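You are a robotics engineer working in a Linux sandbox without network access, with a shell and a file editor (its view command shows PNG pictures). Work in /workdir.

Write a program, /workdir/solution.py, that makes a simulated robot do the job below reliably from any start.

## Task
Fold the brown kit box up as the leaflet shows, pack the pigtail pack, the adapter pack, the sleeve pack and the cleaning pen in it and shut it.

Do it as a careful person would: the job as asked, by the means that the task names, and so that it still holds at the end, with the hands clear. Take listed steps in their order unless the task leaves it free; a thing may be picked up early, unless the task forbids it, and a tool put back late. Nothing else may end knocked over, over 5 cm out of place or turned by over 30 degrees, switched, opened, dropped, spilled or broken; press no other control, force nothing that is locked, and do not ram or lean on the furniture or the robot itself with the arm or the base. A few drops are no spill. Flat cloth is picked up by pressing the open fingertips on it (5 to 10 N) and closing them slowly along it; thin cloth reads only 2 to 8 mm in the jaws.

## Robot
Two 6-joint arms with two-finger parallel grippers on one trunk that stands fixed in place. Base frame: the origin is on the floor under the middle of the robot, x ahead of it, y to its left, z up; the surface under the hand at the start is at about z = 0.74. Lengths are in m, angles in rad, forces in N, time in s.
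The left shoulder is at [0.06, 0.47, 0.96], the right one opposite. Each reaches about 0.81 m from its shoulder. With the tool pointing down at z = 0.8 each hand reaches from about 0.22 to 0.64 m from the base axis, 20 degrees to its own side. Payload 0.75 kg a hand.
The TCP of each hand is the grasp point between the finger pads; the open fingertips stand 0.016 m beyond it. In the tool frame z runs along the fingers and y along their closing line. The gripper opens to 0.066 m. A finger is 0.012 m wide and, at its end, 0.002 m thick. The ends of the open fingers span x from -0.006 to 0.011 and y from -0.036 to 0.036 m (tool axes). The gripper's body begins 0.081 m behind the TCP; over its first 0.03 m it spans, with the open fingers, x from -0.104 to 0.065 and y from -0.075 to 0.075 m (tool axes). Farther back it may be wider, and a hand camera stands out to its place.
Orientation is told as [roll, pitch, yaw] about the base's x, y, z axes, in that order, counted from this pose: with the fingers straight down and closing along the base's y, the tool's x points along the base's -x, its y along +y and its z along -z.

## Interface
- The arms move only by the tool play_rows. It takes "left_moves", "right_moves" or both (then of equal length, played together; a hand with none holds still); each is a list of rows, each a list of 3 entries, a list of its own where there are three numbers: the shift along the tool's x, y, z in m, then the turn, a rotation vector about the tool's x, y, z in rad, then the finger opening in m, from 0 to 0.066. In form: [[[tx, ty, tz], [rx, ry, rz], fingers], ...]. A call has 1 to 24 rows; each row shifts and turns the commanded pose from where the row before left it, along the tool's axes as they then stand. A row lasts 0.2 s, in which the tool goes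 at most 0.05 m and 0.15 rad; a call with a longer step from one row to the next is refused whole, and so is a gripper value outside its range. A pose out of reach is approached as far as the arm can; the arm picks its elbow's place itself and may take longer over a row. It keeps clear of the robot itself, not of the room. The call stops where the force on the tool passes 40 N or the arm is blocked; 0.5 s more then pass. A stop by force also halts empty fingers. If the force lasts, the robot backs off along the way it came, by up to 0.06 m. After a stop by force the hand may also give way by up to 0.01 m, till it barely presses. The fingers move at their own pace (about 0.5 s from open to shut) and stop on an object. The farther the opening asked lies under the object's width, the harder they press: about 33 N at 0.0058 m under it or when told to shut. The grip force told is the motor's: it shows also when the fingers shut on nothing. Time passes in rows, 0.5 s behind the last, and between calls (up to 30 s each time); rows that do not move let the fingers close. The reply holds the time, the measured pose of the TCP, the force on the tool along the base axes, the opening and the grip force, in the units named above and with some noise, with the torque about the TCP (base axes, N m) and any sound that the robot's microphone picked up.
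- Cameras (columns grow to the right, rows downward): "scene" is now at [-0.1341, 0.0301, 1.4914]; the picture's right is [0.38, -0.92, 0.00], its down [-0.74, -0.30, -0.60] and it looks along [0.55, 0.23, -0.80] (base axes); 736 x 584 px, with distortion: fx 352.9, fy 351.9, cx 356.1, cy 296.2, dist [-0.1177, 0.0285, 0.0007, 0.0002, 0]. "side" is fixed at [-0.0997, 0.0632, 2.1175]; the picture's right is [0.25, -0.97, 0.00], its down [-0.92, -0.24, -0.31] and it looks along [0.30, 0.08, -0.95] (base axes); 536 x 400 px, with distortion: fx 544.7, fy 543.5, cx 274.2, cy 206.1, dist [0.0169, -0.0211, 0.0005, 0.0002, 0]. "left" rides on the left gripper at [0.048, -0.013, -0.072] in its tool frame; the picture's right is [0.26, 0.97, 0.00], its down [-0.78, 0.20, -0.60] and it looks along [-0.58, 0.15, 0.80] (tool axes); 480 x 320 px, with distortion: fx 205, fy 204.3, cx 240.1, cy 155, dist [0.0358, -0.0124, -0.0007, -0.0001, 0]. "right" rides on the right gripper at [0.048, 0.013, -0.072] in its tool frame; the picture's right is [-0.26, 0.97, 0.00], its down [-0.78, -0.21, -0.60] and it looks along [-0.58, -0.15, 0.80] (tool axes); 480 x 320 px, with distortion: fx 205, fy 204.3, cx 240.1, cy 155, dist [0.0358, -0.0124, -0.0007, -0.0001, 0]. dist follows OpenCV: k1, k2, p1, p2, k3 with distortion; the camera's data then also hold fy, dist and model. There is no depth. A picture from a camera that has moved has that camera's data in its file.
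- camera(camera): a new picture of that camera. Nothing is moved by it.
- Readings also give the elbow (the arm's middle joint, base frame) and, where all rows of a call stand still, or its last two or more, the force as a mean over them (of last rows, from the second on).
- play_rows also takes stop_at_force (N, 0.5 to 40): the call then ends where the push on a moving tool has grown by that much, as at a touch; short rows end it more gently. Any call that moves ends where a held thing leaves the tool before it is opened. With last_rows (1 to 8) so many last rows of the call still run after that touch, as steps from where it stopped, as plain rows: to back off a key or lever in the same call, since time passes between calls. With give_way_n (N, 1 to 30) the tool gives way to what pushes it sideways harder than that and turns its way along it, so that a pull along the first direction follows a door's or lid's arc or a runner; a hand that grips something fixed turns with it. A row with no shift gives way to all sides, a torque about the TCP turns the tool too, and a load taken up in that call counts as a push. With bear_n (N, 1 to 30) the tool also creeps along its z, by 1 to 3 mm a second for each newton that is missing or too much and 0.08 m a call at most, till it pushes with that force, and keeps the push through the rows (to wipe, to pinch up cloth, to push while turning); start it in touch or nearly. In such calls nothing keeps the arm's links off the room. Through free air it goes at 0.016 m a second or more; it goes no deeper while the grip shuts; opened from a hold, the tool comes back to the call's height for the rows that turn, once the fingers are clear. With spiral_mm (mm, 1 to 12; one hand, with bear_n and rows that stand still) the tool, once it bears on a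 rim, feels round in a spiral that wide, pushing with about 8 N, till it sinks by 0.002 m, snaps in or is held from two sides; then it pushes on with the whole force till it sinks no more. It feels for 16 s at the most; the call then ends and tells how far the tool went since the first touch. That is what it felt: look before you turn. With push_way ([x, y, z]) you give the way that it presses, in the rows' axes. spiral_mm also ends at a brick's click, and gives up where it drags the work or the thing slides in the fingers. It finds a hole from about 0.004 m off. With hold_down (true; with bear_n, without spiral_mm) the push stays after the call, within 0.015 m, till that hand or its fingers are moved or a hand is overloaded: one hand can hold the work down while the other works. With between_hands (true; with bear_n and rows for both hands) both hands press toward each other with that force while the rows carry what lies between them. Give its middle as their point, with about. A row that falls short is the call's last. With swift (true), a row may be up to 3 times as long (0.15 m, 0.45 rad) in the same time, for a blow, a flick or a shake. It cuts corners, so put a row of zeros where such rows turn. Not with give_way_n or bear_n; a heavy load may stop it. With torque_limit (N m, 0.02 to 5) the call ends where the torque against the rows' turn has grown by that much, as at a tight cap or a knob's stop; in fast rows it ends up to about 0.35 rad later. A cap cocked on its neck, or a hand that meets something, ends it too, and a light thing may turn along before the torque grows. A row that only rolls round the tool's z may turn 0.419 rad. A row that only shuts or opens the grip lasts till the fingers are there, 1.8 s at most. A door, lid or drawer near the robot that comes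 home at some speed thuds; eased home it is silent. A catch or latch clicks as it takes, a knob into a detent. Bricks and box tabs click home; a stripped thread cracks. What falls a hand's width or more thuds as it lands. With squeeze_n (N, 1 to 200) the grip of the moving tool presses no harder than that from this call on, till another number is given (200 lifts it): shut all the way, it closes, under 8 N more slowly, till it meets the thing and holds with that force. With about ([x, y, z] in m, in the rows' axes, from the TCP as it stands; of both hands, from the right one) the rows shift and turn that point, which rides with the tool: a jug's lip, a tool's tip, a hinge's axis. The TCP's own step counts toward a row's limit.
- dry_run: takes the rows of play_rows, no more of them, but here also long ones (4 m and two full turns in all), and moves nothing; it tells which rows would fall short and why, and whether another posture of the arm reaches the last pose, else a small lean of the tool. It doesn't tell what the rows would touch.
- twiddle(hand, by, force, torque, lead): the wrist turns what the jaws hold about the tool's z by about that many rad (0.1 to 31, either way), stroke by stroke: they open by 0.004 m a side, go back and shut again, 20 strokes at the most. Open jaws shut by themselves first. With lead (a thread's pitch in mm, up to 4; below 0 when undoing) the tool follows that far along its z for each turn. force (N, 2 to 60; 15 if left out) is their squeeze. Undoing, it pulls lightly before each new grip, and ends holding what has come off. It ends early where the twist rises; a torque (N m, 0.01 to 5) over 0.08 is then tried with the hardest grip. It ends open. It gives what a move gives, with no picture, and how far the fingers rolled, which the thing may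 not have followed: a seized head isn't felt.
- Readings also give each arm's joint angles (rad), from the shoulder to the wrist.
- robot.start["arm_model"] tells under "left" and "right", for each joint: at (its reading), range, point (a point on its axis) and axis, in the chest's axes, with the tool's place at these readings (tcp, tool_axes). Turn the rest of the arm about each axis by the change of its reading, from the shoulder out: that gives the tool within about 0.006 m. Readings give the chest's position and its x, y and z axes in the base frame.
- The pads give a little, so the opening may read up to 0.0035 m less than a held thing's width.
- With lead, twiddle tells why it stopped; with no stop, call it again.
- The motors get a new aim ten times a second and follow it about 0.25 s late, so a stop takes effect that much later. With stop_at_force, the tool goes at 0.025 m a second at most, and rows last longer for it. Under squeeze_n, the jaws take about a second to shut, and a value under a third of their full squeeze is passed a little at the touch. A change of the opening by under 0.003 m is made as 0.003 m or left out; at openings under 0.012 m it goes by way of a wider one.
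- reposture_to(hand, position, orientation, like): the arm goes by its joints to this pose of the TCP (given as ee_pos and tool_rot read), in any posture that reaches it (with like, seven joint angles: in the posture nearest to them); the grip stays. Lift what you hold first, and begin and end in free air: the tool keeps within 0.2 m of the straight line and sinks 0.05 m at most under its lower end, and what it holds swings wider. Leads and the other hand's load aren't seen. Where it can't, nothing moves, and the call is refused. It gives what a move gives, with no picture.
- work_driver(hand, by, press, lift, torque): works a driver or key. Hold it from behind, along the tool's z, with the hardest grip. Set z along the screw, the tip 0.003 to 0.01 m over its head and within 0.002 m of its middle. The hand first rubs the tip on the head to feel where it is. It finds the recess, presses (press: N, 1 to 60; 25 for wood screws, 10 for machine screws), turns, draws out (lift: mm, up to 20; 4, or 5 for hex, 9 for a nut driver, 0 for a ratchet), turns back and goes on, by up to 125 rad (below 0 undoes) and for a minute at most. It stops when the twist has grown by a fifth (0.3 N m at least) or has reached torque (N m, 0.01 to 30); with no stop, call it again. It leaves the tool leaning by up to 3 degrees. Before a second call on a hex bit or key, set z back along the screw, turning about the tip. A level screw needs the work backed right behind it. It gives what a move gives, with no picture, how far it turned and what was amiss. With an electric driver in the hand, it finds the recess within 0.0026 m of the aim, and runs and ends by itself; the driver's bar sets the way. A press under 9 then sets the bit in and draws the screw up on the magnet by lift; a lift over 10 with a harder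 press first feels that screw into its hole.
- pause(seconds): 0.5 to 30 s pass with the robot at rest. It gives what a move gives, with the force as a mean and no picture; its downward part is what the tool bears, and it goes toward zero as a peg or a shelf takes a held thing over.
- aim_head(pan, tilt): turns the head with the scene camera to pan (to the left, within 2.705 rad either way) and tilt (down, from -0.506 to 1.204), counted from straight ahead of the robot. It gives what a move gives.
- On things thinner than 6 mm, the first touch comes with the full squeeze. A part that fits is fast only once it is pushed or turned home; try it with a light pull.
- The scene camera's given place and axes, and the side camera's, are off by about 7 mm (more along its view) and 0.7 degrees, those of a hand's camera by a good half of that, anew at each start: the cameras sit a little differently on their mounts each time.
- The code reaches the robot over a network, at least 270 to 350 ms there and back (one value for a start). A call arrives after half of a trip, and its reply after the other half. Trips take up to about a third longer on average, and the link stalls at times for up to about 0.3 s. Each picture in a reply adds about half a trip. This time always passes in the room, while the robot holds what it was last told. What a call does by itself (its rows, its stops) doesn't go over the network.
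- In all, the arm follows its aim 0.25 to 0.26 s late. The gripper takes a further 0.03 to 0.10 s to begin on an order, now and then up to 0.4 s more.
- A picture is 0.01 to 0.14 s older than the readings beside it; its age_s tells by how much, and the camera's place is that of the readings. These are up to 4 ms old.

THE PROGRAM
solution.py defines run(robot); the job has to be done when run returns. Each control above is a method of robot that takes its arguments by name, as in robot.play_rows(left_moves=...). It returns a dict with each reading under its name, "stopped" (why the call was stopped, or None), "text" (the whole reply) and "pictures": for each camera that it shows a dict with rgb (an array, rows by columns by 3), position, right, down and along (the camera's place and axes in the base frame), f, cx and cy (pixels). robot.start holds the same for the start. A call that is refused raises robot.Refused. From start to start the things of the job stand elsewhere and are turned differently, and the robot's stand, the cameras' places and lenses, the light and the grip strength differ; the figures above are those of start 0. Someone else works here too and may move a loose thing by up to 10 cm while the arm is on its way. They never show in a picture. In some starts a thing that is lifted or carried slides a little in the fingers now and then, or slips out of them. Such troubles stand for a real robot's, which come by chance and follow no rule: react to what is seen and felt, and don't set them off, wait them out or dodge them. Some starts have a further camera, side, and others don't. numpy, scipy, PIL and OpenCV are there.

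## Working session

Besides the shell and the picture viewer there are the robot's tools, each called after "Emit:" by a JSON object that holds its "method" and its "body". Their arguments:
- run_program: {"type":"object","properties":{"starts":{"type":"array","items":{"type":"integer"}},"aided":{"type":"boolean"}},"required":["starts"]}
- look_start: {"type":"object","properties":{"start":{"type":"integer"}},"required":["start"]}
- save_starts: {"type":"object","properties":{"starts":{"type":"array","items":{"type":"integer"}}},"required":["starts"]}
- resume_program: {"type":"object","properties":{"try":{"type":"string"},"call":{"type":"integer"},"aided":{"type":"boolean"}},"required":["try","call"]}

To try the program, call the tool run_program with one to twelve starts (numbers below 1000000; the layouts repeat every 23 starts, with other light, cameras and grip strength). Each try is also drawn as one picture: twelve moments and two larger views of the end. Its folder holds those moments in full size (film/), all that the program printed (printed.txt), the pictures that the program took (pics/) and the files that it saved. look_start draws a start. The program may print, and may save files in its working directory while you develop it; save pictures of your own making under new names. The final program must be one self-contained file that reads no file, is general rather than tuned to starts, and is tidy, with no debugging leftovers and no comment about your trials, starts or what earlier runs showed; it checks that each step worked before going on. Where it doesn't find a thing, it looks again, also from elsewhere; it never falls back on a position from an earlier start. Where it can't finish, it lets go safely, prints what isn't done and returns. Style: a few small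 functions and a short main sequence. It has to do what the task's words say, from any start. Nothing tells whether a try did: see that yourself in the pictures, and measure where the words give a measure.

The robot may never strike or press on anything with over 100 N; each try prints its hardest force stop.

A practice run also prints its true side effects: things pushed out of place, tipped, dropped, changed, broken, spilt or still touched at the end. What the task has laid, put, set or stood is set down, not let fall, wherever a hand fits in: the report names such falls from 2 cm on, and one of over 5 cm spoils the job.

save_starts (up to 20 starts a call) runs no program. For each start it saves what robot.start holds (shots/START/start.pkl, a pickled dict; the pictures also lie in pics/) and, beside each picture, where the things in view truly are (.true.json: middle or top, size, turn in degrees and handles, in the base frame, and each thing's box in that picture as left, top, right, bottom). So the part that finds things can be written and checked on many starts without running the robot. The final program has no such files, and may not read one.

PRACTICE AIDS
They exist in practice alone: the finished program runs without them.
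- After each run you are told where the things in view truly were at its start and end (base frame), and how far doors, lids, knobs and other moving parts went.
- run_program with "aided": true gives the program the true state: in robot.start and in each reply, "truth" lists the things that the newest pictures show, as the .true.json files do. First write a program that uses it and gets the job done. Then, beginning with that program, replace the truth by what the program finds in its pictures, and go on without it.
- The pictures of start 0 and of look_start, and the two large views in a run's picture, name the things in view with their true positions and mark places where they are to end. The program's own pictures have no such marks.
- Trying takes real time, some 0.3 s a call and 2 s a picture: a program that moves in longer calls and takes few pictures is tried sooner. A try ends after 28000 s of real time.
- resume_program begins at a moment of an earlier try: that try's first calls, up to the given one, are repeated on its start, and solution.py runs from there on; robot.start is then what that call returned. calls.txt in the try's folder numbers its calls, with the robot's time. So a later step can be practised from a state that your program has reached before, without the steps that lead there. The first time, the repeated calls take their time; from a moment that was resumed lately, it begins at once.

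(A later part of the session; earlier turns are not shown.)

```bash
cd /workdir; cat src/30_view.py src/40_blank.py src/45_box.py src/50_survey.py
```

```text
# ---------------------------------------------------------------- pictures

def camera_pose(picture):
    axes = np.transpose([picture["right"], picture["down"], picture["along"]])
    return frame(turn(turn_of(axes)), picture["position"])


def sample(image, pixels, outside=0.0):
    return map_coordinates(image, [pixels[..., 1], pixels[..., 0]], order=1, cval=outside)


class View:
    """A picture, its camera's pose, how brown each pixel is and where the black robot hides the view."""

    def __init__(self, picture, pose, arm=None):
        self.rgb, self.pose, self.arm = picture["rgb"], pose, arm
        self.q = arm.q if arm else None
        self.focus = np.array([picture["f"], picture["fy"]])
        self.centre = np.array([picture["cx"], picture["cy"]])
        self.dist = np.array(picture["dist"], float)
        self.colour = cv2.GaussianBlur(self.rgb.astype(np.float32), (0, 0), 0.7)
        red, _, blue = self.colour.transpose(2, 0, 1)
        self.brown = (red - blue) / (red + blue + 12)
        self.red = np.ascontiguousarray(red)
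        light = self.colour.max(2)
        dark = ((light < 0.4 * np.percentile(light, 85)) & (self.brown < 0.2) | (light < 22)).astype(np.uint8)
        dark = cv2.morphologyEx(dark, cv2.MORPH_OPEN, np.ones((5, 5), np.uint8))
        self.hidden = cv2.dilate(dark, np.ones((5, 5), np.uint8)).astype(np.float32)

    def project(self, points, pose=None):
        pose = self.pose if pose is None else pose
        local = (points - pose[:3, 3]) @ pose[:3, :3]
        flat = local[..., :2] / np.maximum(local[..., 2:], 1e-3)
        r2 = np.minimum((flat ** 2).sum(-1, keepdims=True), 3)
        tangential = 2 * flat * (flat @ self.dist[[3, 2]])[..., None] + r2 * self.dist[[3, 2]]
        return (flat * (1 + self.dist[0] * r2 + self.dist[1] * r2 ** 2) + tangential) * self.focus + self.centre


def peak(response, offsets, least):
    """For each row of responses: whether it has a clear peak, and at which offset."""
    k = np.clip(response.argmax(1), 1, len(offsets) - 2)
    before, top, after = (response[np.arange(len(k)), k + i] for i in (-1, 0, 1))
    finer = np.clip((before - after) / np.minimum(2 * (before - 2 * top + after), -1e-6), -1, 1)
    clear = (top > least) & (np.minimum(before, after) > 0) & (top >= np.maximum(before, after))
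    return clear, offsets[k] + finer * (offsets[1] - offsets[0])


# ---------------------------------------------------------------- the flat blank

# Half of the blank's outline in mm: x across the box, y from the front wall to the lid, from the floor's middle.
OUTLINE = np.array([(0, -201.5), (34, -201.5), (34, -204.3), (68, -204.3), (68, -201.5), (87, -201.5), (89, -147),
                    (133, -147), (143, -127), (143, -88), (144.7, -88), (144.7, 88), (143, 88), (143, 127),
                    (133, 147), (93, 147), (88.5, 150), (98, 154), (108, 162), (118, 175), (130.5, 200),
                    (130.5, 295), (88, 308), (84, 316), (72, 362.5), (0, 362.5)]) / 1000
OUTLINE = np.vstack([OUTLINE, OUTLINE[-2:0:-1] * (-1, 1)])
FINGER_CORNERS = np.array([(0.006, -0.0335, TIP), (0.006, 0.0335, TIP)])


def along_outline(corners, gap=0.004):
    """Points on a polygon's sides, and the sides' outward normals."""
    points, normals = [], []
    for a, b in zip(corners, np.roll(corners, -1, 0)):
        way = unit(b - a)
        for s in np.arange(0.003, np.linalg.norm(b - a) - 0.0025, gap):
            points.append((*(a + s * way), 0))
            normals.append((way[1], -way[0], 0))
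    return np.array(points), np.array(normals)


RIM, RIM_OUT = along_outline(OUTLINE)
CUTS = np.array([(s * 0.093, t * y, CARD, 1, 0, 0) for s in (1, -1) for t in (1, -1) for y in np.arange(0.094, 0.142, 0.004)]
                + [(s * x, -0.0846, CARD, 0, 1, 0) for s in (1, -1) for x in np.arange(0.036, 0.066, 0.0025)])


def cross_lines(view, pose, points, normals):
    """Where edge points show, the unit normals of the edges there, and the pixels in a mm across them."""
    pixels = view.project(points, pose)
    way = unit(view.project(points + np.cross(Z, normals) / 1000, pose) - pixels)
    across = way[:, ::-1] * (1, -1)
    scale = ((view.project(points + normals / 1000, pose) - pixels) * across).sum(1)
    return pixels, across * np.sign(scale)[:, None], np.abs(scale)


def match_rim(view, pose, reach):
    """Points of the blank's rim, where they truly show, and their normals; pose is the camera's over the blank."""
    points = RIM + Z * 0.0025
    pixels, across, _ = cross_lines(view, pose, points, RIM_OUT)
    offsets = np.arange(-reach, reach + 0.1, 0.5)
    line, side = pixels[:, None] + offsets[:, None] * across[:, None], 1.5 * across[:, None]
    step = sample(view.brown, line - side) - sample(view.brown, line + side)
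    step[sample(view.hidden, line - side, 1) + sample(view.hidden, line + side, 1) > 0] = 0
    clear, offset = peak(step, offsets, 0.06)
    return np.c_[points, pixels + offset[:, None] * across, across][clear]


def match_cuts(view, pose, reach):
    """The same for the slits and slots, which show as dark lines."""
    pixels, across, scale = cross_lines(view, pose, CUTS[:, :3], CUTS[:, 3:])
    offsets = np.arange(-reach, reach + 0.1, 0.5)
    line = pixels[:, None] + offsets[:, None] * across[:, None]
    near, far = ((width[:, None] * across)[:, None] for width in (1.2 * scale, 2 * scale + 2))
    middle = sum(sample(view.red, line + k * near) for k in (-1, 0, 1)) / 3
    dip = 1 - middle / (np.minimum(sample(view.red, line - far), sample(view.red, line + far)) + 1)
    dip[sample(view.hidden, line - far, 1) + sample(view.hidden, line + far, 1) > 0] = 0
    clear, offset = peak(dip, offsets, 0.1)
    return np.c_[CUTS[:, :3], pixels + offset[:, None] * across, across][clear]


def misses(view, pose, matches):
    return ((view.project(matches[:, :3], pose) - matches[:, 3:5]) * matches[:, 5:]).sum(1)


def rim_score(view, pose):
    inner, outer = (view.project(RIM[::3] + k * RIM_OUT[::3], pose) for k in (-0.007, 0.007))
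    seen = sample(view.hidden, inner, 1) + sample(view.hidden, outer, 1) == 0
    return (np.clip(sample(view.brown, inner) - sample(view.brown, outer), -0.15, 0.15) * seen).sum()


def fit_camera(view, pose, reaches):
    """The camera's pose over the flat blank, how well each part of it is known, and the number of points that fit."""
    first = pose
    for reach in reaches:
        matches = np.vstack([match_rim(view, pose, reach), match_cuts(view, pose, reach)])
        done = between(first, pose)
        fit = least_squares(lambda x: np.r_[misses(view, pose @ nudge(x), matches), 20 * (x + done)], np.zeros(6),
                            loss="soft_l1" if reach > 5 else "cauchy", f_scale=max(reach / 6, 0.5))
        pose = pose @ nudge(fit.x)
    return pose, fit.jac.T @ fit.jac, int((np.abs(fit.fun[:-6]) < 1).sum())


def table_grid(cell):
    """Points on the table, x down the rows and y along the columns."""
    x, y = np.meshgrid(np.arange(-0.1, 0.8, cell), np.arange(-0.6, 0.8, cell), indexing="ij")
    return np.stack([x, y, np.full_like(x, TABLE)], -1)


def find_blank(view):
    """Search the table for the blank's outline."""
    cell, size = 0.004, 100
    grid = table_grid(cell)
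    pixels = view.project(grid)
    seen = sample(view.hidden, pixels, 1) == 0
    brown = sample(view.brown, pixels)
    brown = np.where(seen, np.clip((brown - np.median(brown[seen])) / 0.12, 0, 1) - 0.5, 0).astype(np.float32)
    best = (-np.inf, None)
    for yaw in np.radians(np.arange(-70, 71, 2)):
        shape = np.zeros((2 * size + 1,) * 2, np.float32)
        corners = OUTLINE @ turn(Z * yaw)[:2, :2].T / cell + size
        cv2.fillPoly(shape, [corners[:, ::-1].round().astype(np.int32)], 1)
        score = cv2.filter2D(brown, -1, 2 * shape - cv2.dilate(shape, np.ones((9, 9))), borderType=cv2.BORDER_CONSTANT)
        at = np.unravel_index(score.argmax(), score.shape)
        best = max(best, (score[at], on_table(*grid[at][:2], yaw)), key=lambda found: found[0])
    return best[1] if best[0] > 800 else None


def finger_corners(views):
    """The pixels of the open fingertips' corners: the fingers are what is dark in all of a hand's pictures."""
    light = np.max([view.rgb.mean(2) for view in views], 0).astype(np.float32)
    light = cv2.resize(light, None, fx=4, fy=4, interpolation=cv2.INTER_CUBIC)
    found = []
    for corner in FINGER_CORNERS:
        origin = (4 * views[0].project(corner, views[0].arm.mount)).astype(int) - 130
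        window = light[origin[1]:origin[1] + 260, origin[0]:origin[0] + 260]
        low, high = np.percentile(window, [2, 60])
        dark = cv2.morphologyEx((window < 0.6 * low + 0.4 * high).astype(np.uint8), cv2.MORPH_OPEN, np.ones((3, 3)))
        pixels = (np.argwhere(dark)[:, ::-1] + origin + 0.5) / 4 - 0.5
        found.append(pixels[np.argmax(pixels @ (-0.6 * np.sign(corner[1]), -0.8))])
    return np.array(found)


def calibrate(rig, head, views):
    """Fit the joints' offsets, the cameras' mounts and the blank's place to pictures of the blank."""
    tips = {arm: finger_corners([v for v in views if v.arm is arm]) for arm in rig.arms}
    first = {arm: next(v for v in views if v.arm is arm) for arm in rig.arms}
    spread = np.r_[[1] * 3, [0.012] * 3, 0.005, 0.005, 0.01, np.tile(np.r_[[0.05] * 6, [0.006] * 3, 0.002, 0.002, 0.005], 2)]

    def unpack(x):
        parts = {arm: (p[:6], arm.mount @ nudge(p[6:])) for arm, p in zip(rig.arms, x[9:].reshape(2, 12))}
        return rig.box @ frame(turn(Z * x[2]), (x[0], x[1], 0)), nudge(x[3:9]), parts

    def cameras(x):
        box, head_error, parts = unpack(x)
        poses = [head.pose @ head_error] + [v.arm.chain(v.q + parts[v.arm][0])[0] @ parts[v.arm][1] for v in views]
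        return [np.linalg.solve(box, pose) for pose in poses]

    def residuals(x):
        parts = unpack(x)[2]
        return np.concatenate([weight @ between(pose, camera) for (pose, weight), camera in zip(fits, cameras(x))]
                              + [2 * (first[a].project(FINGER_CORNERS, parts[a][1]) - tips[a]).ravel() for a in rig.arms]
                              + [x / spread])

    x = np.zeros(len(spread))
    turns = [nudge(np.radians([a, b, c, 0, 0, 0])) for a in np.arange(-9, 9.1, 1.5) for b in np.arange(-9, 9.1, 1.5) for c in range(-8, 9, 4)]
    for attempt in range(3):
        fits, counts = [], []
        for view, pose in zip([head] + views, cameras(x)):
            if attempt == 0 and view.arm:
                pose = max((pose @ t for t in turns), key=lambda p: rim_score(view, p))
            pose, information, count = fit_camera(view, pose, (12, 8, 5, 3, 2) if attempt < 2 else (5, 3, 2))
            play = np.repeat([0.005, 0.0015] if view.arm else [0.0005, 0.0005], 3)
            fits.append((pose, np.linalg.inv(np.linalg.cholesky(np.linalg.inv(information) + np.diag(play ** 2)))))
            counts.append(count)
        fit = least_squares(residuals, x, x_scale=np.minimum(spread, 0.02), loss="cauchy" if attempt else "soft_l1", f_scale=2.5, max_nfev=25)
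        x = fit.x
        debug("calibration", counts, "rms", np.sqrt(np.mean(fit.fun ** 2)).round(2), np.abs(fit.fun).max().round(1))
    rig.box, rig.head_error, parts = unpack(x)
    for arm, (offset, mount) in parts.items():
        arm.offset, arm.mount = offset, mount
    debug(x[3:9].round(4), x[9:].reshape(2, 12).round(4))
    return min(np.median([n for n, v in zip(counts[1:], views) if v.arm is arm]) for arm in rig.arms) > 80


# ---------------------------------------------------------------- the box as it is folded

def both(half):
    return half + [(-x, y) for x, y in half[::-1]]


def flat_panels():
    """Each panel's parent, a point of its hinge, the bearing in which it lies from there and its corners, in mm."""
    panels = {
        "floor": (None, (0, 0), 0, both([(91.5, -91.5), (91.5, 91.5)])),
        "front wall": ("floor", (0, -91.5), -90, both([(91.5, -144.5), (91.5, -91.5)])),
        "wall top": ("front wall", (0, -144.5), -90, both([(87, -151.4), (88, -144.5)])),
        "inner wall": ("wall top", (0, -151.4), -90, both([(87, -201.5), (87, -151.4)])),
        "back wall": ("floor", (0, 91.6), 90, both([(91.5, 91.5), (91.5, 144.5)])),
        "lid": ("back wall", (0, 144.5), 90, both([(87.3, 144.5), (87.3, 318.3)])),
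        "flap": ("lid", (0, 318.3), 90, both([(84, 318.3), (72, 362.5)]))}
    ear = np.array([(94.5, 88), (143, 88), (143, 127), (133, 147), (94.5, 147)])
    wing = np.array([(87.3, 150), (98, 154), (108, 162), (118, 175), (130.5, 200), (130.5, 295), (87.3, 308)])
    for name, s in (("near", -1), ("far", 1)):
        corners = np.array([(91.5, -88), (144.7, -88), (144.7, 88), (91.5, 88)])
        panels[name + " side"] = ("floor", (91.5 * s, 0), 90 - 90 * s, corners * (s, 1))
        panels[name + " front ear"] = (name + " side", (118 * s, -88.2), -90, ear * (s, -1))
        panels[name + " back ear"] = (name + " side", (118 * s, 88.2), 90, ear * (s, 1))
        panels[name + " wing"] = ("lid", (87.3 * s, 245), 90 - 90 * s, wing * (s, 1))
    return panels


def slab(corners):
    """A panel's corners on both faces, and pairs of points along its rims, each a small step apart."""
    rim = [(a + s * unit(b - a), a + (s + 1) * unit(b - a)) for a, b in zip(np.array(corners), np.roll(corners, -1, 0))
           for s in np.arange(3, np.linalg.norm(b - a) - 2.5, 4)]
    return [np.vstack([np.insert(np.array(points, float), 2, z, axis=-1) for z in (0, 3)]) / 1000 for points in (corners, rim)]


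PANELS = flat_panels()
SLABS = {name: slab(panel[3]) for name, panel in PANELS.items()}


def panel_poses(box, folds):
    """Where each panel is, given the folds' angles in degrees."""
    poses = {None: box}
    for name, (parent, point, bearing, _) in PANELS.items():
        poses[name] = poses[parent] @ hinge(heading(bearing - 90), np.r_[point, 1.5] / 1000, np.radians(folds.get(name, 0)))
    return poses


def draw_box(view, box, folds):
    """The pixels that the box covers."""
    mask, poses = np.zeros(view.brown.shape, np.uint8), panel_poses(box, folds)
    for name, (corners, _) in SLABS.items():
        cv2.fillConvexPoly(mask, cv2.convexHull((16 * view.project(place(poses[name], corners))).astype(np.int32)), 1, shift=4)
    return mask.astype(np.float32)


def match_outline(view, box, folds, reach):
    """For each panel, the points of it on the box's outline, where they truly show, and the outline's normals there."""
    mask, poses, offsets, matches = draw_box(view, box, folds), panel_poses(box, folds), np.arange(-reach, reach + 0.1, 0.5), {}
    for name, (corners, rim) in SLABS.items():
        pixels, ahead = view.project(place(poses[name], rim)).transpose(1, 0, 2)
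        across = unit(ahead - pixels)[:, ::-1] * (1, -1)
        hull = view.project(place(poses[name], corners))
        across *= np.sign(((pixels - hull.mean(0)) * across).sum(1, keepdims=True))
        outermost = ((hull - pixels[:, None]) * across[:, None]).sum(2).max(1) < 0.1
        free = outermost & (sample(mask, pixels + 2.5 * across, 1) + sample(mask, pixels + 5 * across, 1) == 0)
        line, side = pixels[:, None] + offsets[:, None] * across[:, None], 1.5 * across[:, None]
        step = sample(view.brown, line - side) - sample(view.brown, line + side)
        step[sample(view.hidden, line - side, 1) + sample(view.hidden, line + side, 1) > 0] = 0
        clear, offset = peak(step, offsets, 0.06)
        matches[name] = np.c_[rim[:, 0], pixels + offset[:, None] * across, across][free & clear]
    return matches


def fit_box(views, box, folds, loose, reaches=(10, 6, 3, 2)):
    """Fit the box's place and the loose folds to its outline; also tells how many points of the outline fit."""
    def unpack(x):
        return box @ frame(turn(Z * x[2]), (x[0], x[1], 0)), {**folds, **{n: folds.get(n, 0) + a for n, a in zip(loose, x[3:])}}

    def residuals(x):
        poses = panel_poses(*unpack(x))
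        return np.concatenate([misses(view, np.linalg.solve(poses[name], view.pose), found)
                               for view, match in zip(views, matches) for name, found in match.items() if len(found)] + [x / spread])

    spread = np.r_[0.02, 0.02, 0.1, [10] * len(loose)]
    x = np.zeros(len(spread))
    for reach in reaches:
        matches = [match_outline(view, *unpack(x), reach) for view in views]
        fit = least_squares(residuals, x, x_scale=spread, loss="soft_l1" if reach > 5 else "cauchy", f_scale=max(reach / 6, 0.5))
        x = fit.x
    return *unpack(x), int((np.abs(fit.fun[:-len(x)]) < 1).sum())


def locate(rig, *loose):
    """Look where the box is."""
    view = rig.look()
    rig.box, rig.folds, count = fit_box([view], rig.box, rig.folds, loose)
    debug("located", rig.box[:3, 3], np.degrees(turn_of(rig.box[:3, :3])[2]).round(1), {n: round(rig.folds[n]) for n in loose}, count)
    tell(rig, 'truth')


# ---------------------------------------------------------------- survey

def parked(arm):
    side = 1 if arm.name == "left" else -1
    return frame(tool(-30 * side), (0.26, 0.36 * side, 1.08))


def park(rig):
    for arm in rig.arms:
        arm.grip = OPEN
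    rig.move({arm: [parked(arm)] for arm in rig.arms})


def survey_poses(arm, box):
    """Tool poses from which a hand sees much of the blank."""
    x = np.clip(box[0, 3], 0.33, 0.38)
    if arm.name == "left":
        y = np.clip(box[1, 3], 0.1, 0.22)
        spots = [(-0.06, 0.1, 0.93, 0, 10, 180), (-0.07, -0.04, 0.87, 0, 0, 0), (0, 0.04, 0.85, -80, 0, 0),
                 (0.01, -0.02, 0.85, -100, 15, 180), (0, -0.03, 0.88, 20, 25, -90), (0.02, -0.06, 0.86, 75, 20, -60)]
    else:
        y = np.clip(box[1, 3], 0.0, 0.14)
        spots = [(-0.06, -0.12, 0.93, 20, 10, 120), (-0.07, -0.09, 0.87, 0, 15, 70), (0, -0.2, 0.86, 80, 5, 90),
                 (0, -0.14, 0.83, 100, 25, 70), (0.01, -0.1, 0.87, 40, 25, 110), (0.01, -0.08, 0.86, -60, 30, 65)]
    return [frame(tool(*spot[3:]), (x + spot[0], y + spot[1], spot[2])) for spot in spots]


def survey(rig):
    """Find the blank and calibrate both arms on it."""
    park(rig)
    rig.note(rig.robot.aim_head(pan=0.1, tilt=0.95))
    head = rig.look()
    rig.box = find_blank(head)
    if rig.box is None:
        raise Failed("the blank was not found")
    debug("blank", rig.box[:3, 3], np.degrees(turn_of(rig.box[:3, :3])[2]))
    views = []
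    for arm in rig.arms:
        for pose in survey_poses(arm, rig.box):
            rig.go(arm, pose, wait=1)
            views.append(rig.look(arm))
        rig.go(arm, frame(tool(), parked(arm)[:3, 3] * (1, 0.7, 0.95)), parked(arm))
    keep("survey", (head, views, rig.box, rig.arms))
    if not calibrate(rig, head, views):
        raise Failed("the arms could not be calibrated")
    debug("blank", rig.box[:3, 3], np.degrees(turn_of(rig.box[:3, :3])[2]))
```

```bash
cd /workdir; cat src/55_items.py src/58_room.py src/60_fold.py
```

```text
# ---------------------------------------------------------------- the leaflet

# The middles of its drawings in mm, to the right of the board's middle and up from its foot.
DRAWINGS = np.array([(-152, 219), (-53, 226), (47, 225), (149, 224), (-151, 144), (-51, 136), (45, 135), (145, 136),
                     (-153, 51), (-27, 50), (124, 43)])


def on_board(points):
    """Points of the slanting board in the frame of its foot, whose x runs backward."""
    return np.asarray(points) @ np.array([(0, -1, 0), (0.5, 0, 0.866)]) / 1000


def find_leaflet(view):
    """The pose of the leaflet's foot, from the pattern of its drawings, or None."""
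    pattern = on_board(DRAWINGS[:, None] + [(0, 0), (-50, 0), (50, 0), (0, 43), (0, -41)])
    brown = cv2.GaussianBlur(view.brown, (0, 0), 1.5)
    best, score = np.array([0.5, 0.3, 0]), 0
    for shift, turning, count in ((0.015, 0.06, 22), (0.004, 0.015, 5)):
        steps = np.arange(-count, count + 1)
        spots, yaws = best[:2] + shift * np.stack(np.meshgrid(steps, steps), -1).reshape(-1, 2), best[2] + turning * steps
        for yaw in yaws:
            pixels = view.project(place(on_table(0, 0, yaw), pattern) + np.insert(spots, 2, 0, 1)[:, None, None])
            found = sample(brown, pixels)
            rise = np.clip((found[..., :1] - found[..., 1:]) / 0.1, -1, 1)
            scores = ((rise.min(2) + rise.mean(2)) * (sample(view.hidden, pixels[:, :, 0], 1) == 0)).sum(1) / 2
            if scores.max() > score:
                best, score = np.r_[spots[scores.argmax()], yaw], scores.max()
    debug("leaflet", best.round(3), round(score, 1))
    return on_table(*best) if score > 3 else None


def clutter(rig, view):
    """The pixels that the box and the leaflet cover."""
    mask = draw_box(view, rig.box, rig.folds)
    corners = [(x, y, z) for y in (-0.21, 0.21) for x, z in ((0, 0), (0.15, 0), (0.15, 0.26))]
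    cv2.fillConvexPoly(mask, cv2.convexHull(np.clip(view.project(place(rig.leaflet, corners)), -9999, 9999).astype(np.int32)), 1)
    return cv2.dilate(mask, np.ones((5, 5)))


# ---------------------------------------------------------------- the things to pack

# Length, width and height in mm; of the pen, its blue body.
ITEMS = {"cleaning pen": (62, 18, 18), "adapter pack": (60, 42, 22), "pigtail pack": (75, 48, 20), "sleeve pack": (70, 34, 18)}
CELL = 0.002


class Plan:
    """A picture redrawn as from above at the height of the packs' tops, its colours counted from the table's."""

    def __init__(self, view, masked):
        self.grid, self.eye = table_grid(CELL) + 0.02 * Z, view.pose[:3, 3]
        pixels = view.project(self.grid)
        colour = np.dstack([sample(view.colour[..., k], pixels) for k in range(3)])
        seen = sample(masked, pixels, 1) == 0
        bare = colour[seen & (colour.min(2) > 45) & (np.linalg.norm(self.grid[..., :2] - (0.4, -0.1), axis=2) < 0.25)]
        table = np.median(bare, 0) if len(bare) else np.full(3, 128.0)
        grey = np.ptp(np.log((colour + 12) / (table + 12)), axis=2) < 0.2
        robot = (grey & (colour.sum(2) < 0.55 * table.sum()) | (colour.max(2) < 25)).astype(np.uint8)
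        seen &= cv2.dilate(cv2.morphologyEx(robot, cv2.MORPH_OPEN, np.ones((9, 9))), np.ones((3, 3))) == 0
        table = cv2.medianBlur(np.where((seen & grey)[..., None], colour, table).astype(np.uint8), 61)
        self.shade = np.log((colour + 12) / (table + 12.0)).transpose(2, 0, 1)
        red, green, blue = self.shade
        tints = (blue - np.maximum(red + 0.1, green), green - np.maximum(red, blue),
                 np.minimum(green - blue - 1.2 * (red - green), 3 * (red - green) + 0.1), np.minimum(self.shade.min(0), 0.2 - np.ptp(self.shade, axis=0)))
        self.tint = {name: np.clip(tint / 0.1 - 0.5, 0, 1) * seen for name, tint in zip(ITEMS, tints)}
        self.thing = np.max([*self.tint.values(), np.clip(self.shade.max(0) / 0.1 - 0.5, 0, 1) * seen], 0)
        self.bare, self.seen = (np.abs(self.shade).max(0) < 0.12) * seen, seen * 1.0

    def at(self, image, points):
        return sample(image, (points - self.grid[0, 0, :2])[..., ::-1] / CELL)

    def block(self, name, poses):
        """For an item at each x, y and yaw: points round its top, the same round its outline, and the normals there."""
        length, width, height = np.divide(ITEMS[name], 1000)
        rim, out = along_outline(np.array([(-1, -1), (1, -1), (1, 1), (-1, 1)]) * (length / 2, width / 2), 0.007)
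        axes = np.stack([np.cos(poses[:, 2:]), np.sin(poses[:, 2:])], -1)
        rim, out = (v[:, :1] * axes + v[:, 1:2] * axes[..., ::-1] * (-1, 1) for v in (rim, out))
        top, sink = poses[:, None, :2] + rim, (self.eye[:2] - poses[:, None, :2]) * height / (self.eye[2] - TABLE)
        return top, top + sink * ((sink * out).sum(2, keepdims=True) > 0), out

    def contrast(self, points, out):
        inner, outer = points - 0.0025 * out, points + 0.0025 * out
        step = np.max([np.abs(self.at(shade, inner) - self.at(shade, outer)) for shade in self.shade], 0)
        return np.where(self.at(self.seen, inner) * self.at(self.seen, outer) > 0.9, np.tanh(step / 0.3), 0.3).mean(1)

    def fit(self, name, point):
        """How well the item fits near a point, and its x, y and yaw there."""
        best = np.r_[point, 0]
        for shift, turning, count in ((0.004, np.pi / 15, 5), (0.0015, 0.06, 2), (0.0006, 0.02, 2)):
            shifts, turns = shift * np.arange(-count, count + 1), turning * np.arange(-1.5 * count, 1.5 * count + 1)
            poses = best + np.stack(np.meshgrid(shifts, shifts, turns), -1).reshape(-1, 3)
            top, outline, out = self.block(name, poses)
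            filled = self.at(self.thing + (1 - self.seen) / 2, np.hstack([top - 0.003 * out, top - 0.009 * out])).mean(1)
            around = self.at(self.bare + (1 - self.seen) / 2 - self.thing, outline + 0.008 * out).mean(1)
            scores = (self.contrast(top, out) + self.contrast(outline, out)) * (0.5 + filled) * (2 + around) / 9
            k = scores.argmax()
            best = poses[k]
        hue = self.at(self.tint[name], np.vstack([top[k] - 0.003 * out[k], top[k] - 0.009 * out[k], outline[k] - 0.003 * out[k]])).mean()
        return scores[k] * np.tanh(hue / (0.3 if name == "sleeve pack" else 0.06)), best

    def find(self, names):
        """The x, y and yaw of those of the named items that show."""
        found, free = {}, np.linalg.norm(self.grid[..., :2] - (0.42, -0.1), axis=2) < 0.36
        for name in names:
            lure = self.thing * np.tanh(cv2.GaussianBlur(self.tint[name], (0, 0), 10) / 0.03)
            heat = (cv2.GaussianBlur(lure, (0, 0), 7) - cv2.GaussianBlur(lure, (0, 0), 20)) * free
            peaks = np.argwhere((heat == cv2.dilate(heat, np.ones((15, 15)))) & (heat > 0.04))
            fits = sorted((self.fit(name, self.grid[x, y, :2]) for x, y in sorted(peaks, key=lambda cell: -heat[tuple(cell)])[:6]), key=lambda fit: -fit[0])
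            fits = [fit for fit in fits if all(np.linalg.norm(fit[1][:2] - other[:2]) > 0.025 for other in found.values())]
            self.fits = {**getattr(self, 'fits', {}), name: fits}
            if fits and fits[0][0] > 0.3:
                found[name] = fits[0][1]
                free &= np.linalg.norm(self.grid[..., :2] - found[name][:2], axis=2) > 0.035
        debug('items', {n[:3]: (round(f[0][0], 2), f[0][1].round(3)) for n, f in self.fits.items() if f})
        return found


# ---------------------------------------------------------------- room to work in

def off_leaflet(rig, points):
    """How far points are in front of the leaflet or beside it."""
    behind, aside, up = np.moveaxis(place(np.linalg.inv(rig.leaflet), points), -1, 0)
    return np.maximum(0.577 * up - behind, np.abs(aside) - 0.21)


def room(rig, arm, poses, grip=OPEN):
    """For tool poses, how far the arm is from the end of its reach and the hand from the robot's platform and the leaflet."""
    hand = np.array([(x, s * y, z) for s in (-1, 1) for x, y, z in (
        (0, grip / 2 + 0.002, TIP), (0, grip / 2 + 0.031, -0.033), (0.03, grip / 2 + 0.037, -0.06), (-0.03, grip / 2 + 0.037, -0.06),
        (0, 0.08, -0.08), (0.065, 0.03, -0.08), (-0.104, 0.03, -0.08))])
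    points = hand @ np.swapaxes(poses[..., :3, :3], -1, -2) + poses[..., None, :3, 3]
    platform = np.maximum(points[..., 0] - 0.168, points[..., 2] - 0.85)
    reach = 0.594 - np.linalg.norm(poses[..., :3, 3] - 0.2 * poses[..., :3, 2] - arm.points[1], axis=-1)
    return np.minimum(reach, np.minimum(platform, off_leaflet(rig, points) - 0.005).min(-1))


def off_item(name, pose, points):
    """How far points are from an item, seen from above."""
    length, width, _ = ITEMS[name]
    local = np.abs(place(np.linalg.inv(on_table(*pose)), points)[..., :2])
    return (local - (length / 2000 + 0.02 * (name == "cleaning pen"), width / 2000)).max(-1)


def off_items(rig, points, but=None):
    return np.min([np.ones(points.shape[:-1])] + [off_item(name, pose, points) for name, pose in rig.items.items() if name != but], 0)


# ---------------------------------------------------------------- moves about the box (lengths in mm, angles in degrees)

def cos(degrees):
    return np.cos(np.radians(degrees))


def sin(degrees):
    return np.sin(np.radians(degrees))


def spot(base, point, rotation, side=0.0):
    """The tool pose with the fingertips, or a point aside of them, at a point of a frame."""
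    return base @ tip_at(np.divide(point, 1000), rotation, side / 1000)


def pushing(pose, base, force, grip=None):
    return Mark(pose, base[:3, :3] @ force, grip)


def raised(pose, height):
    """The pose straight above, with the fingertips at least so high over the table."""
    return frame(pose[:3, :3], pose[:3, 3] + Z * max(0, TABLE + height / 1000 - place(pose, Z * TIP)[2]))


def hop(rig, arm, pose, grip, height=85):
    """Go up, over and down to a pose."""
    rig.go(arm, raised(arm.goal, height))
    rig.go(arm, raised(pose, height), raised(pose, height - 30), raised(pose, 30), pose, grip=grip)


def aside(rig, arm):
    """Take a hand out of the way."""
    if np.linalg.norm(between(arm.goal, parked(arm))) > 0.05:
        rig.go(arm, raised(arm.goal, 85), parked(arm))


def other(rig, arm):
    return rig.left if arm is rig.right else rig.right


def work(rig, arm, marks, step, **options):
    if not rig.move({arm: marks}, step / 1000, **options):
        raise Failed(f"the {arm.name} hand was stopped: {rig.reply['stopped']}")


def hold(rig, arm, x, y, force=20):
    """Press the card on the table with shut fingertips, the hand leaning toward its own side."""
    rotation = tool(-10, 38, 80) if arm is rig.right else tool(0, 28, -90)
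    hop(rig, arm, spot(rig.box, (x, y, 16), rotation), 0)
    press(rig, arm, spot(rig.box, (x, y, 6), rotation), force)


def press(rig, arm, pose, force):
    work(rig, arm, [Mark(pose, arm.push), Mark(pose, -force * Z)], 4)


def brace(rig, arm, base, force=4):
    """Let a hand that presses on the card lean against a push that will come toward a crease."""
    work(rig, arm, [Mark(arm.goal, arm.push[2] * Z + force * base[:3, 0])], 4)


def drag(rig, arm, x, y):
    """Draw the box along with the hand that presses on it, till its middle is at x, y."""
    way, start = np.array([x, y, TABLE]) - rig.box[:3, 3], arm.goal
    if np.linalg.norm(way) > 0.005:
        end, push = frame(position=way + 0.003 * unit(way)) @ start, 18 * (0.3 * unit(way) - Z)
        work(rig, arm, [Mark(start, push), Mark(end, push), Mark(frame(position=way) @ start, -18 * Z)], 8)
        rig.box = frame(position=way) @ rig.box
        locate(rig)


def slide(rig, holds, target, force=16):
    """Press fingertips on the card and drag the box toward a pose; holds maps an arm to its point and its rotation."""
    marks, way = {}, between(rig.box, target)
    for arm, (point, rotation) in holds.items():
        hop(rig, arm, spot(rig.box, (*point, 16), rotation), 0)
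        start = spot(rig.box, (*point, 4.5), rotation)
        press(rig, arm, start, force)
        tips = np.array([place(rig.box @ nudge(way * part), np.r_[point, 4.5] / 1000) for part in np.linspace(0, 1, 5)])
        marks[arm] = [Mark(tip_at(tip, start[:3, :3]), force * (0.3 * unit(ahead) - Z)) for tip, ahead in zip(tips, np.gradient(tips, axis=0))]
    far = max(np.linalg.norm(m[-1][0][:3, 3] - m[0][0][:3, 3]) for m in marks.values())
    if not rig.move({arm: [blend(m, part) for part in np.linspace(0, 1, 2 + int(far / 0.008))] for arm, m in marks.items()}, wait=2):
        raise Failed("the box could not be slid")
    rig.box = target
    debug('slid', [(1000 * place(np.linalg.solve(target, a.pose), Z * TIP) - (*holds[a][0], 0)).round(1) for a in holds], [a.force for a in holds])
    for arm in holds:
        let_go(rig, arm)


def blend(marks, part):
    """The mark at a part of the way through evenly spaced marks."""
    k, rest = divmod(min(part, 0.9999) * (len(marks) - 1), 1)
    return marks[int(k)].toward(marks[int(k) + 1], rest)


def let_go(rig, arm):
    work(rig, arm, [arm.goal, raised(arm.goal, 15)], 6)


def crease_frame(rig, name, along):
    """The frame on the table under a flat panel's hinge, with x across the panel."""
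    _, point, bearing, _ = PANELS[name]
    return rig.box @ frame(turn(Z * np.radians(bearing)), np.r_[point, 0] / 1000) @ frame(position=Y * along / 1000)


def finger(base, attitude, x, z, lean=8, push=(0, 0, 0), grip=66, outer=1):
    """The mark for the outer (or the inner) fingertip at a point of a crease's frame, leant from an attitude toward the hinge."""
    rotation = turn(Y * np.radians(lean)) @ attitude
    return pushing(spot(base, (x, 0, z), rotation, outer * grip / 2 * np.sign(rotation[0, 1])), base, push, grip / 1000)


def lift_edge(rig, arm, base, width, attitude, lifts=((29, 8), (52, 6.5)), lean=6, clear=8):
    """Let one finger close on a flat panel's edge with a steady force and carry the edge up, further each time, so that the crease sets."""
    mark = partial(finger, base, attitude, lean=lean)

    def tip():
        return 1000 * place(np.linalg.solve(base, arm.pose), (0, arm.width / 2 * np.sign(attitude[0, 1]), TIP))

    hop(rig, arm, mark(width + clear, 12).pose, OPEN)
    for angle, force in lifts:
        work(rig, arm, [mark(width + clear, 9), mark(width + clear, 0, push=(0, 0, -3))], 4)
        rig.move({arm: [mark(width + 4, 0, push=(-4, 0, -3))._replace(grip=0)]}, wait=3, squeeze_n=4.5)
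        x, first = tip()[0], 1000 * arm.width
        rig.move({arm: [mark(x, 0, push=(-4, 0, -8), grip=first)._replace(grip=0)]}, wait=1)
        snap(rig, 'seated', arm, base)
        z = tip()[2]
        arc = [mark(x + width * (cos(a) - 1), z + width * sin(a), push=(-force, 0, 0), grip=first)._replace(grip=0) for a in np.linspace(0, angle, angle // 4)]
        rig.move({arm: [arc[0]._replace(push=arc[0].push - 5 * Z)] + arc}, 0.006, wait=1, squeeze_n=force)
        snap(rig, 'lifted', arm, base)
        arm.grip = OPEN
        rig.move({arm: [arm.goal]}, wait=1, squeeze_n=200)
        work(rig, arm, [mark(width + clear, width * sin(angle) - 5)], 10)
        snap(rig, 'set', arm, base)


def push_over(rig, arm, base, width, attitude, angle, leans=(8, 8), grip=66):
    """Get a finger under a lifted panel and push it round its hinge."""
    mark = partial(finger, base, attitude, grip=grip)

    def under(a, force=3):
        radius, behind = width - min(3 + 0.3 * a, 11), 1.5 if grip else 3.5
        x, z = radius * cos(a) + behind * sin(a), 1.5 + radius * sin(a) - behind * cos(a)
        return mark(x, max(z, 3), np.interp(a, (0, angle), leans), (-force * sin(a), 0, force * cos(a)))

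    work(rig, arm, [mark(width + 12, 5, leans[0])] + [under(a) for a in np.linspace(0, angle, angle // 9)], 8, wait=1)
    if angle > 160:
        work(rig, arm, [under(angle, 9)], 8, wait=1)
    snap(rig, 'folded', arm, base)
    work(rig, arm, [under(a, 0) for a in np.linspace(angle, 0.5 * angle, 6)] + [mark(width * cos(0.5 * angle) + 22, width - 8, leans[0])], 12)


def fold_up(rig, arm, name, width, angle, attitude, along=0):
    base, attitude = crease_frame(rig, name, along), turn(-Z * np.radians(PANELS[name][2])) @ attitude
    lift_edge(rig, arm, base, width, attitude)
    push_over(rig, arm, base, width, attitude, angle)
    rig.folds[name] = 0.57 * (angle - 11)


def fold_ear(rig, arm, sx, sy, angle):
    """Sweep an ear round with one finger, then squeeze it toward its side so that it stays in."""
    def behind(a, upright, gap, grip):
        up, inward = np.array([sx * cos(upright), 0, sin(upright)]), np.array([-sx * sin(upright), 0, cos(upright)])
        way, back = cos(a) * sy * Y + sin(a) * inward, sin(a) * sy * Y - cos(a) * inward
        point = np.array([sx * 91.5, sy * 88.2, 1.5]) + 26 * up + 35 * way + gap * back
        return Mark(spot(rig.box, point, tool(sx * sy * min(a * 2 / 3, 90)), sy * grip / 2), grip=grip / 1000)

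    hop(rig, arm, behind(0, 72, 27, 66).pose, OPEN)
    stages = np.array([(0, 72, 16, 66), (90, 72, 9, 62), (135, 78, 4, 40), (150, 86, 3, 26), (168, 90, 2, 13)])
    sweep = [behind(a, *(np.interp(a, stages[:, 0], s) for s in stages.T[1:])) for a in np.linspace(0, angle, angle // 11)]
    rig.move({arm: sweep}, 0.009, wait=1)
    snap(rig, 'ear', arm)
    work(rig, arm, [sweep[-3], raised(sweep[-3].pose, 70)], 8)
    tell(rig, 'left', arm, arm.name)
    rig.folds[("near" if sx < 0 else "far") + (" front ear" if sy < 0 else " back ear")] = 0.57 * (angle - 11)
```

```bash
cd /workdir; cat src/65_front.py src/70_pack.py dev/h.py dev/fake.py dev/cp.sh
```

```text
def crease_apex(rig):
    """Lift the inner wall's end and fold it well over while the other hand holds the front wall flat."""
    left, right = rig.arms
    beyond, steep = frame(position=X * 0.0565), tool(0, 42, -90)
    hold(rig, left, 0, 0, 18)
    locate(rig)
    lift_edge(rig, right, crease_frame(rig, "front wall", 0) @ beyond, 53.5, tool(90))
    rig.go(right, finger(crease_frame(rig, "front wall", 0) @ beyond, tool(90), 75, 30, 40, grip=0))
    rig.folds.update({"wall top": 14, "inner wall": 10})
    locate(rig)
    let_go(rig, left)
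    rig.go(left, spot(rig.box, (0, -118, 16), steep))
    press(rig, left, spot(rig.box, (0, -118, 5), steep), 18)
    push_over(rig, right, crease_frame(rig, "front wall", 0) @ beyond, 53.5, tool(90), 135, (40, 55), 0)
    rig.go(right, raised(right.goal, 85), parked(right))
    let_go(rig, left)
    rig.folds.update({"wall top": 60, "inner wall": 9})


def pinch_side(rig, arm, sx):
    """Stand a side upright between the fingers."""
    pose = spot(rig.box, (sx * 91.5, 30, 22), tool(90, 15, -90))
    hop(rig, arm, pose, OPEN)
    work(rig, arm, [Mark(pose, grip=0)], 4, wait=3)
    arm.grip = 0.03
    rig.move({arm: [pose]}, wait=2)


def roll_front(rig):
    """Raise the front wall and pin its top with one hand; with the other, stand the sides up and roll the inner wall in."""
    left, right = rig.arms
    base = crease_frame(rig, "front wall", -15)
    mark = partial(finger, base, tool(90))
    lift_edge(rig, right, base, 54, tool(90), 25, 30, 36)
    work(rig, right, [mark(60, 5, 35)], 10)
    work(rig, right, [mark(44 * cos(a) + 1.5 * sin(a), 1.5 + 44 * sin(a) - 1.5 * cos(a), max(35, 13 + a / 2), (-2 * sin(a), 0, 0)) for a in range(10, 91, 10)], 8)
    work(rig, right, [mark(1.5, 46, 58, (-2, 0, 0), grip) for grip in (50, 35, 22)] + [mark(1.5, 47, 58, (-2, 0, -9), 13)], 5, wait=1)
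    snap(rig, 'pinned', right, base)
    let_go(rig, left)
    for sx in (-1, 1):
        pinch_side(rig, left, sx)
        snap(rig, 'side', right, base)
    save_rig(rig, 'pinned')
    roll_in(rig)


def roll_in(rig):
    left, right = rig.arms
    mark = partial(finger, crease_frame(rig, "front wall", -15), tool(90))
    base = crease_frame(rig, "front wall", 45)

    def on_inner_wall(b, grip, force=3.5, gap=0):
        r = np.interp(b, (0, 60), (40, 44))
        x, z = -6.9 - r * cos(b) - (1.5 + gap) * sin(b), 54.5 - r * sin(b) + (1.5 + gap) * cos(b)
        return finger(base, tool(90), x, z, np.interp(b, (0, 60), (-30, -22)), (force * sin(b), 0, -force * cos(b) - 1), grip, -1)

    hop(rig, left, on_inner_wall(0, 58, 0, 20).pose, 0.058, 100)
    work(rig, left, [on_inner_wall(b, 58) for b in (0, 15, 30, 45)] + [on_inner_wall(64, 44)], 6)
    snap(rig, '64', left, base)
    work(rig, right, [mark(1.5, 47, 58, grip=13), mark(8, 50, 58, grip=30)], 5)
    snap(rig, 'right off', left, base)
    toward_wall = base[:3, :3] @ (cos(22), 0, sin(22))
    work(rig, left, [Mark(frame(position=0.008 * toward_wall) @ left.pose, 2 * Z, 0.01)], 3, wait=3)
    snap(rig, 'squeezed', left, base)
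    work(rig, left, [Mark(left.goal, 6 * Z)], 3, wait=1)
    snap(rig, 'lifted', left, base)
    work(rig, left, [Mark(left.goal, -10 * Z)], 3, wait=1)
    snap(rig, 'pressed', left, base)
    for less in (2, 3, 3, 15):
        left.grip = left.width + less / 1000
        rig.move({left: [Mark(left.goal, -4 * Z)]}, wait=2)
        snap(rig, 'ease', left, base)
    rig.go(left, raised(left.goal, 100), parked(left), step=0.02)
    snap(rig, 'left gone', right, base)
    rig.go(right, mark(25, 65, 58, grip=40), step=0.008)
    rig.go(right, raised(right.goal, 100))


# ---------------------------------------------------------------- packing

SLOTS = {"pigtail pack": (-36, -28), "adapter pack": (-38, 42), "sleeve pack": (40, -30), "cleaning pen": (10, 28)}


def look_for(rig, arm=None, only=None):
    """Look where the loose items are, or one of them; tells which of them show."""
    view = rig.look(arm)
    found = Plan(view, clutter(rig, view)).find([name for name in ITEMS if name not in rig.packed])
    found = {name: pose for name, pose in found.items() if only in (None, name)}
    rig.items.update(found)
    return found


def find_items(rig):
    """Look for the loose items with the head, and with a hand for those that the head doesn't see."""
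    park(rig)
    rig.items = {}
    look_for(rig)
    for x, y, spin in ((0.27, -0.15, 180), (0.27, -0.28, 150), (0.27, 0, -170), (0.45, -0.1, 0), (0.42, -0.25, 0)):
        if len(rig.items) + len(rig.packed) < len(ITEMS):
            rig.go(rig.right, frame(tool(spin, 15, spin + 180), (x, y, 0.96)), wait=1)
            look_for(rig, rig.right)


def plan_carry(rig, name, targets):
    """The best way to take an item to one of some poses: the arm, the opening, the grasp on the item and the pose at the end."""
    item, ways = on_table(*rig.items[name]), []
    for arm, target, spin, lean, tilt, along, gap in product(rig.arms, targets, (0, 180), (20, -20, 0, 27, -27), (0, 9, -9), (0, 0.015, -0.015), (0.02, 0.01)):
        grip = min(ITEMS[name][1] / 1000 + gap, OPEN)
        grasp = tip_at((along, 0, 0.006), tool(spin, lean))
        tilted = hinge(X, Z * 0.006, np.radians(tilt)) @ grasp
        fingers = place(item, [(along + x, s * (grip / 2 + 0.01), 0) for s in (-1, 1) for x in (-0.008, 0.008)])
        margin = min(room(rig, arm, np.array([item @ tilted, target @ grasp]), grip).min(), off_items(rig, fingers, name).min() + 0.006)
        if margin > 0:
            cost = abs(between(item, target)[2]) / 1000 - min(margin, 0.01) + abs(tilt) / 3000 + abs(along) / 5 + abs(lean) / 30000 - gap / 5 + 0.002 * (arm is rig.left)
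            ways.append((cost, arm, grip, tilted, target @ grasp))
    for _, arm, grip, grasp, end in sorted(ways, key=lambda way: way[0]):
        postures = [arm.posture(pose) for pose in (item @ grasp, end)]
        if all(q is not None and abs(q[5]) < 2.7 for q in postures):
            return arm, grip, grasp, end
    return None


def backed(pose, distance):
    return pose @ frame(position=-distance * Z)


def holds(arm, name):
    return -0.006 < arm.width - ITEMS[name][1] / 1000 < 0.004


def release(rig, arm, grip):
    arm.grip = min(grip, OPEN)
    rig.move({arm: [arm.goal]}, wait=2, squeeze_n=200)
    rig.go(arm, backed(arm.goal, 0.025), raised(backed(arm.goal, 0.025), 90), step=0.02)


def pick(rig, name, targets):
    """Grip an item after a close look; gives the arm and the pose in which it sets the item on a target, or None."""
    for _ in range(3):
        way, before = plan_carry(rig, name, targets), rig.items[name]
        if way is None:
            return None
        arm, grip, grasp, end = way
        aside(rig, other(rig, arm))
        hop(rig, arm, backed(on_table(*before) @ grasp, 0.075), grip, 110)
        if not look_for(rig, arm, name):
            return None
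        moved = between(on_table(*before), on_table(*rig.items[name]))
        rig.items[name][2] = before[2] + (moved[2] + np.pi / 2) % np.pi - np.pi / 2
        if np.linalg.norm(moved[3:]) < 0.015 and abs(rig.items[name][2] - before[2]) < 0.25:
            start = on_table(*rig.items[name]) @ grasp
            if rig.move({arm: [backed(start, 0.03), start]}, 0.015, wait=1):
                snap(rig, 'at item', arm, on_table(*rig.items[name]))
                arm.grip = 0
                rig.move({arm: [start]}, wait=5, squeeze_n=12)
                snap(rig, 'gripped', arm, on_table(*rig.items[name]))
                if holds(arm, name):
                    return arm, end
            return release(rig, arm, grip)


def carry(rig, name, targets):
    """Pick an item up and set it down at one of some poses. Tells whether it got there."""
    picked = pick(rig, name, targets)
    if picked is None:
        return False
    (arm, end), start = picked, picked[0].goal
    done = rig.move({arm: [raised(start, 85), raised(end, 85)]}, 0.025) and holds(arm, name)
    if not done and holds(arm, name):
        rig.move({arm: [raised(start, 85), raised(start, 25), start]}, 0.012, wait=1)
    done = done and rig.move({arm: [raised(end, 25), end]}, 0.012, wait=1) and holds(arm, name)
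    snap(rig, 'put', arm)
    release(rig, arm, ITEMS[name][1] / 1000 + 0.008)
    return done


def slots(rig, name):
    return [rig.box @ frame(turn(Z * yaw), np.r_[SLOTS[name], 3] / 1000) for yaw in (np.pi / 2, -np.pi / 2)]
def B(rig,x,y,z): return place(rig.box,np.array([x,y,z])/1000)
def Rb(rig,*a): return rig.box[:3,:3]@tool(*a)
def where(rig,arm,side=0): return (place(np.linalg.inv(rig.box)@arm.pose,(0,side,TIP))*1000).round(1)
def say(rig,tag,arm,side=0,cam='scene'):
    s=truth_line(rig.robot.camera(camera=cam).get('truth')) if cam else ''
    debug('%4.0f'%rig.reply['time_s'],tag,s,where(rig,arm,side),'F',[(rig.box[:3,:3].T@a.force).round(0).tolist() for a in rig.arms],'w%.1f'%(arm.width*1000),(rig.reply['stopped'] or '')[:80],*[l for l in rig.reply['text'].split('\n') if 'sound' in l or 'heard' in l or 'reach' in l])
def Fb(rig,*f): return rig.box[:3,:3]@np.array(f,float)
def ang(rig,cam='left'): return truth_line(rig.robot.camera(camera=cam).get('truth')).replace('tilt 0','')
def tips(arm,base): return [(place(np.linalg.inv(base)@arm.pose,(0,s*arm.width/2,TIP))*1000).round(1) for s in (-1,1)]
def run(robot):
    rig=load_rig(robot,BLOB)
    try: trial(rig,*rig.arms)
    except Failed as e: debug('FAILED',e)
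def snap(rig,tag,arm,base=None,cams=('scene',)):
    T={}
    for c in cams+(arm.name,):
        for t in rig.robot.camera(camera=c).get('truth') or []: T[t['name']]=t
    base=rig.box if base is None else base
    s=' '.join(w for w in truth_line(list(T.values())).replace('tilt 0 ','').split(' ') if w.split('=')[0] not in globals().get('MUTE',()))
    debug('%4.0f'%rig.reply['time_s'],tag,s,*tips(arm,base),'F',(base[:3,:3].T@arm.force).round(0),'w%.1f'%(arm.width*1000),(rig.reply['stopped'] or '')[:80],*[l for l in rig.reply['text'].split('\n') if 'sound' in l or 'heard' in l or 'reach' in l])
def drag_hold(rig,x,y,at=30):
    L=rig.left; rot=tool(0,35,-90)
    hop(rig,L,spot(rig.box,(0,at,16),rot),0); press(rig,L,spot(rig.box,(0,at,5),rot),18)
    d=np.array([x,y,TABLE])-rig.box[:3,3]; p=L.goal; f=18*(.3*unit(d)-Z)
    work(rig,L,[Mark(p,f),Mark(frame(position=d)@p,f),Mark(frame(position=d)@p,-16*Z)],8)
    rig.box=frame(position=d)@rig.box
def things(rig):
    inv=np.linalg.inv(rig.box)
    debug([(t['name'][:3],(1000*place(inv,t['centre'])).round().tolist(),t['yaw'],t['tilt']) for t in rig.robot.camera(camera='scene')['truth'] if 'box' not in t['name']])

def stay(rig):
    for t in rig.robot.camera(camera='scene').get('truth') or []:
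        if t['name']=='brown kit box' and np.linalg.norm(rig.box[:2,3]-t['centre'][:2])>.025: raise Failed('moved')
#!/usr/bin/env python3
"""run solution.py without a robot: only plans, and tells the closest approach to joint limits, the other hand and the platform"""
import sys,os,numpy as np
os.makedirs('/tmp/fake',exist_ok=True); os.chdir('/tmp/fake')
G={'__name__':'s'}; exec(compile(open('/workdir/solution.py').read(),'solution.py','exec'),G)
rows=[0]
def balls(arm,q,g):
    pose,axes,pts=arm.chain(q+arm.offset); h=g*500; s=1 if arm.name=='right' else -1
    B=[(0,k*(h+y),z,r) for k in(-1,1) for y,z,r in((2,14,3),(6,-2,7),(10,-18,11),(15,-36,16),(18,-58,20))]
    B+=[(x,y,-97,17) for y in(-60,-30,0,30,60) for x in(-12,12)]+[(-83,y,z,20) for y in(-5,5) for z in(-98,-108)]+[(-50,0,-110,15),(53,13*s,-78,14),(35,13*s,-95,10)]+[(0,0,z,34) for z in(-130,-165,-200)]
    B=np.array(B)/1000; P=G['place'](pose,B[:,:3]); w=G['place'](pose,(0,0,-.2))
    F=np.array([w+(pts[2]-w)*t for t in np.linspace(0,1,8)])
    return np.vstack([P,F]),np.r_[B[:,3],[.035]*8]
def where():
    f=sys._getframe(2); o=[]
    while f.f_code.co_name not in('run','<module>'): o.append('%s:%d'%(f.f_code.co_name,f.f_lineno)); f=f.f_back
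    return '<'.join(o)
def move(self,paths,step=0.035,wait=0,**o):
    plans={a:a.plan(m,step) for a,m in paths.items()}; n=max(map(len,plans.values())); worst=gap=plat=leaf=9
    for k in range(n):
        for arm,plan in plans.items():
            arm.sq=o.get("squeeze_n",getattr(arm,"sq",200)); q,p,g=plan[min(k,len(plan)-1)]
            arm.row(q,p,g); c=arm.solve(arm.command,q)
            worst=min(worst,-1 if c is None else (np.ptp(arm.limits,axis=1)/2-np.abs(c-arm.limits.mean(1))).min())
            arm.q=arm.aim; arm.width=.056 if arm.grip==0 and getattr(arm,"sq",200)<100 else arm.grip
        (A,ra),(B,rb)=S=[balls(a,a.aim,a.width) for a in self.arms]
        gap=min(gap,(np.linalg.norm(A[:,None]-B,axis=2)-ra[:,None]-rb).min())
        for P,r in S:
            plat=min(plat,(np.hypot(np.maximum(P[:,0]-.16,0),np.maximum(P[:,2]-.83,0))-r).min())
            if getattr(self,'leaflet',None) is not None: leaf=min(leaf,(G['off_leaflet'](self,P)*.866-r).min())
    for tag,v,lim in(('LIMIT',worst,.005),('GAP',gap,.02),('PLATFORM',plat,.008),('LEAFLET',leaf,.008)):
        if v<lim: print(tag,round(v,3),[a.name for a in plans],where())
    rows[0]+=n+wait+4; self.reply=dict(self.reply,stopped=None)
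    return True
G['Rig'].move=move; G['Rig'].settle=lambda *a:None
class Robot:
    def __getattr__(s,n): return lambda **k:{}
for n in ('tell','locate','save_rig','say','snap','ang','things','stay')+tuple(sys.argv[1:]): G[n]=lambda *a,**k:None
G['debug']=lambda *a:print(*a) if a[0]=='FAILED' else None
G['run'](Robot()); print('ok, about %d s'%(rows[0]*.2))
#!/bin/bash
# cp.sh name : copy the newest run's rig and tell the call to resume at
d=$(ls -d /workdir/runs/* | tail -1); cp $d/$1.pkl /workdir/dev/$1${d##*start}.pkl
t=$(grep "saved $1 at" $d/printed.txt | awk '{print $5}'); echo $d; grep " $t s" $d/calls.txt
```

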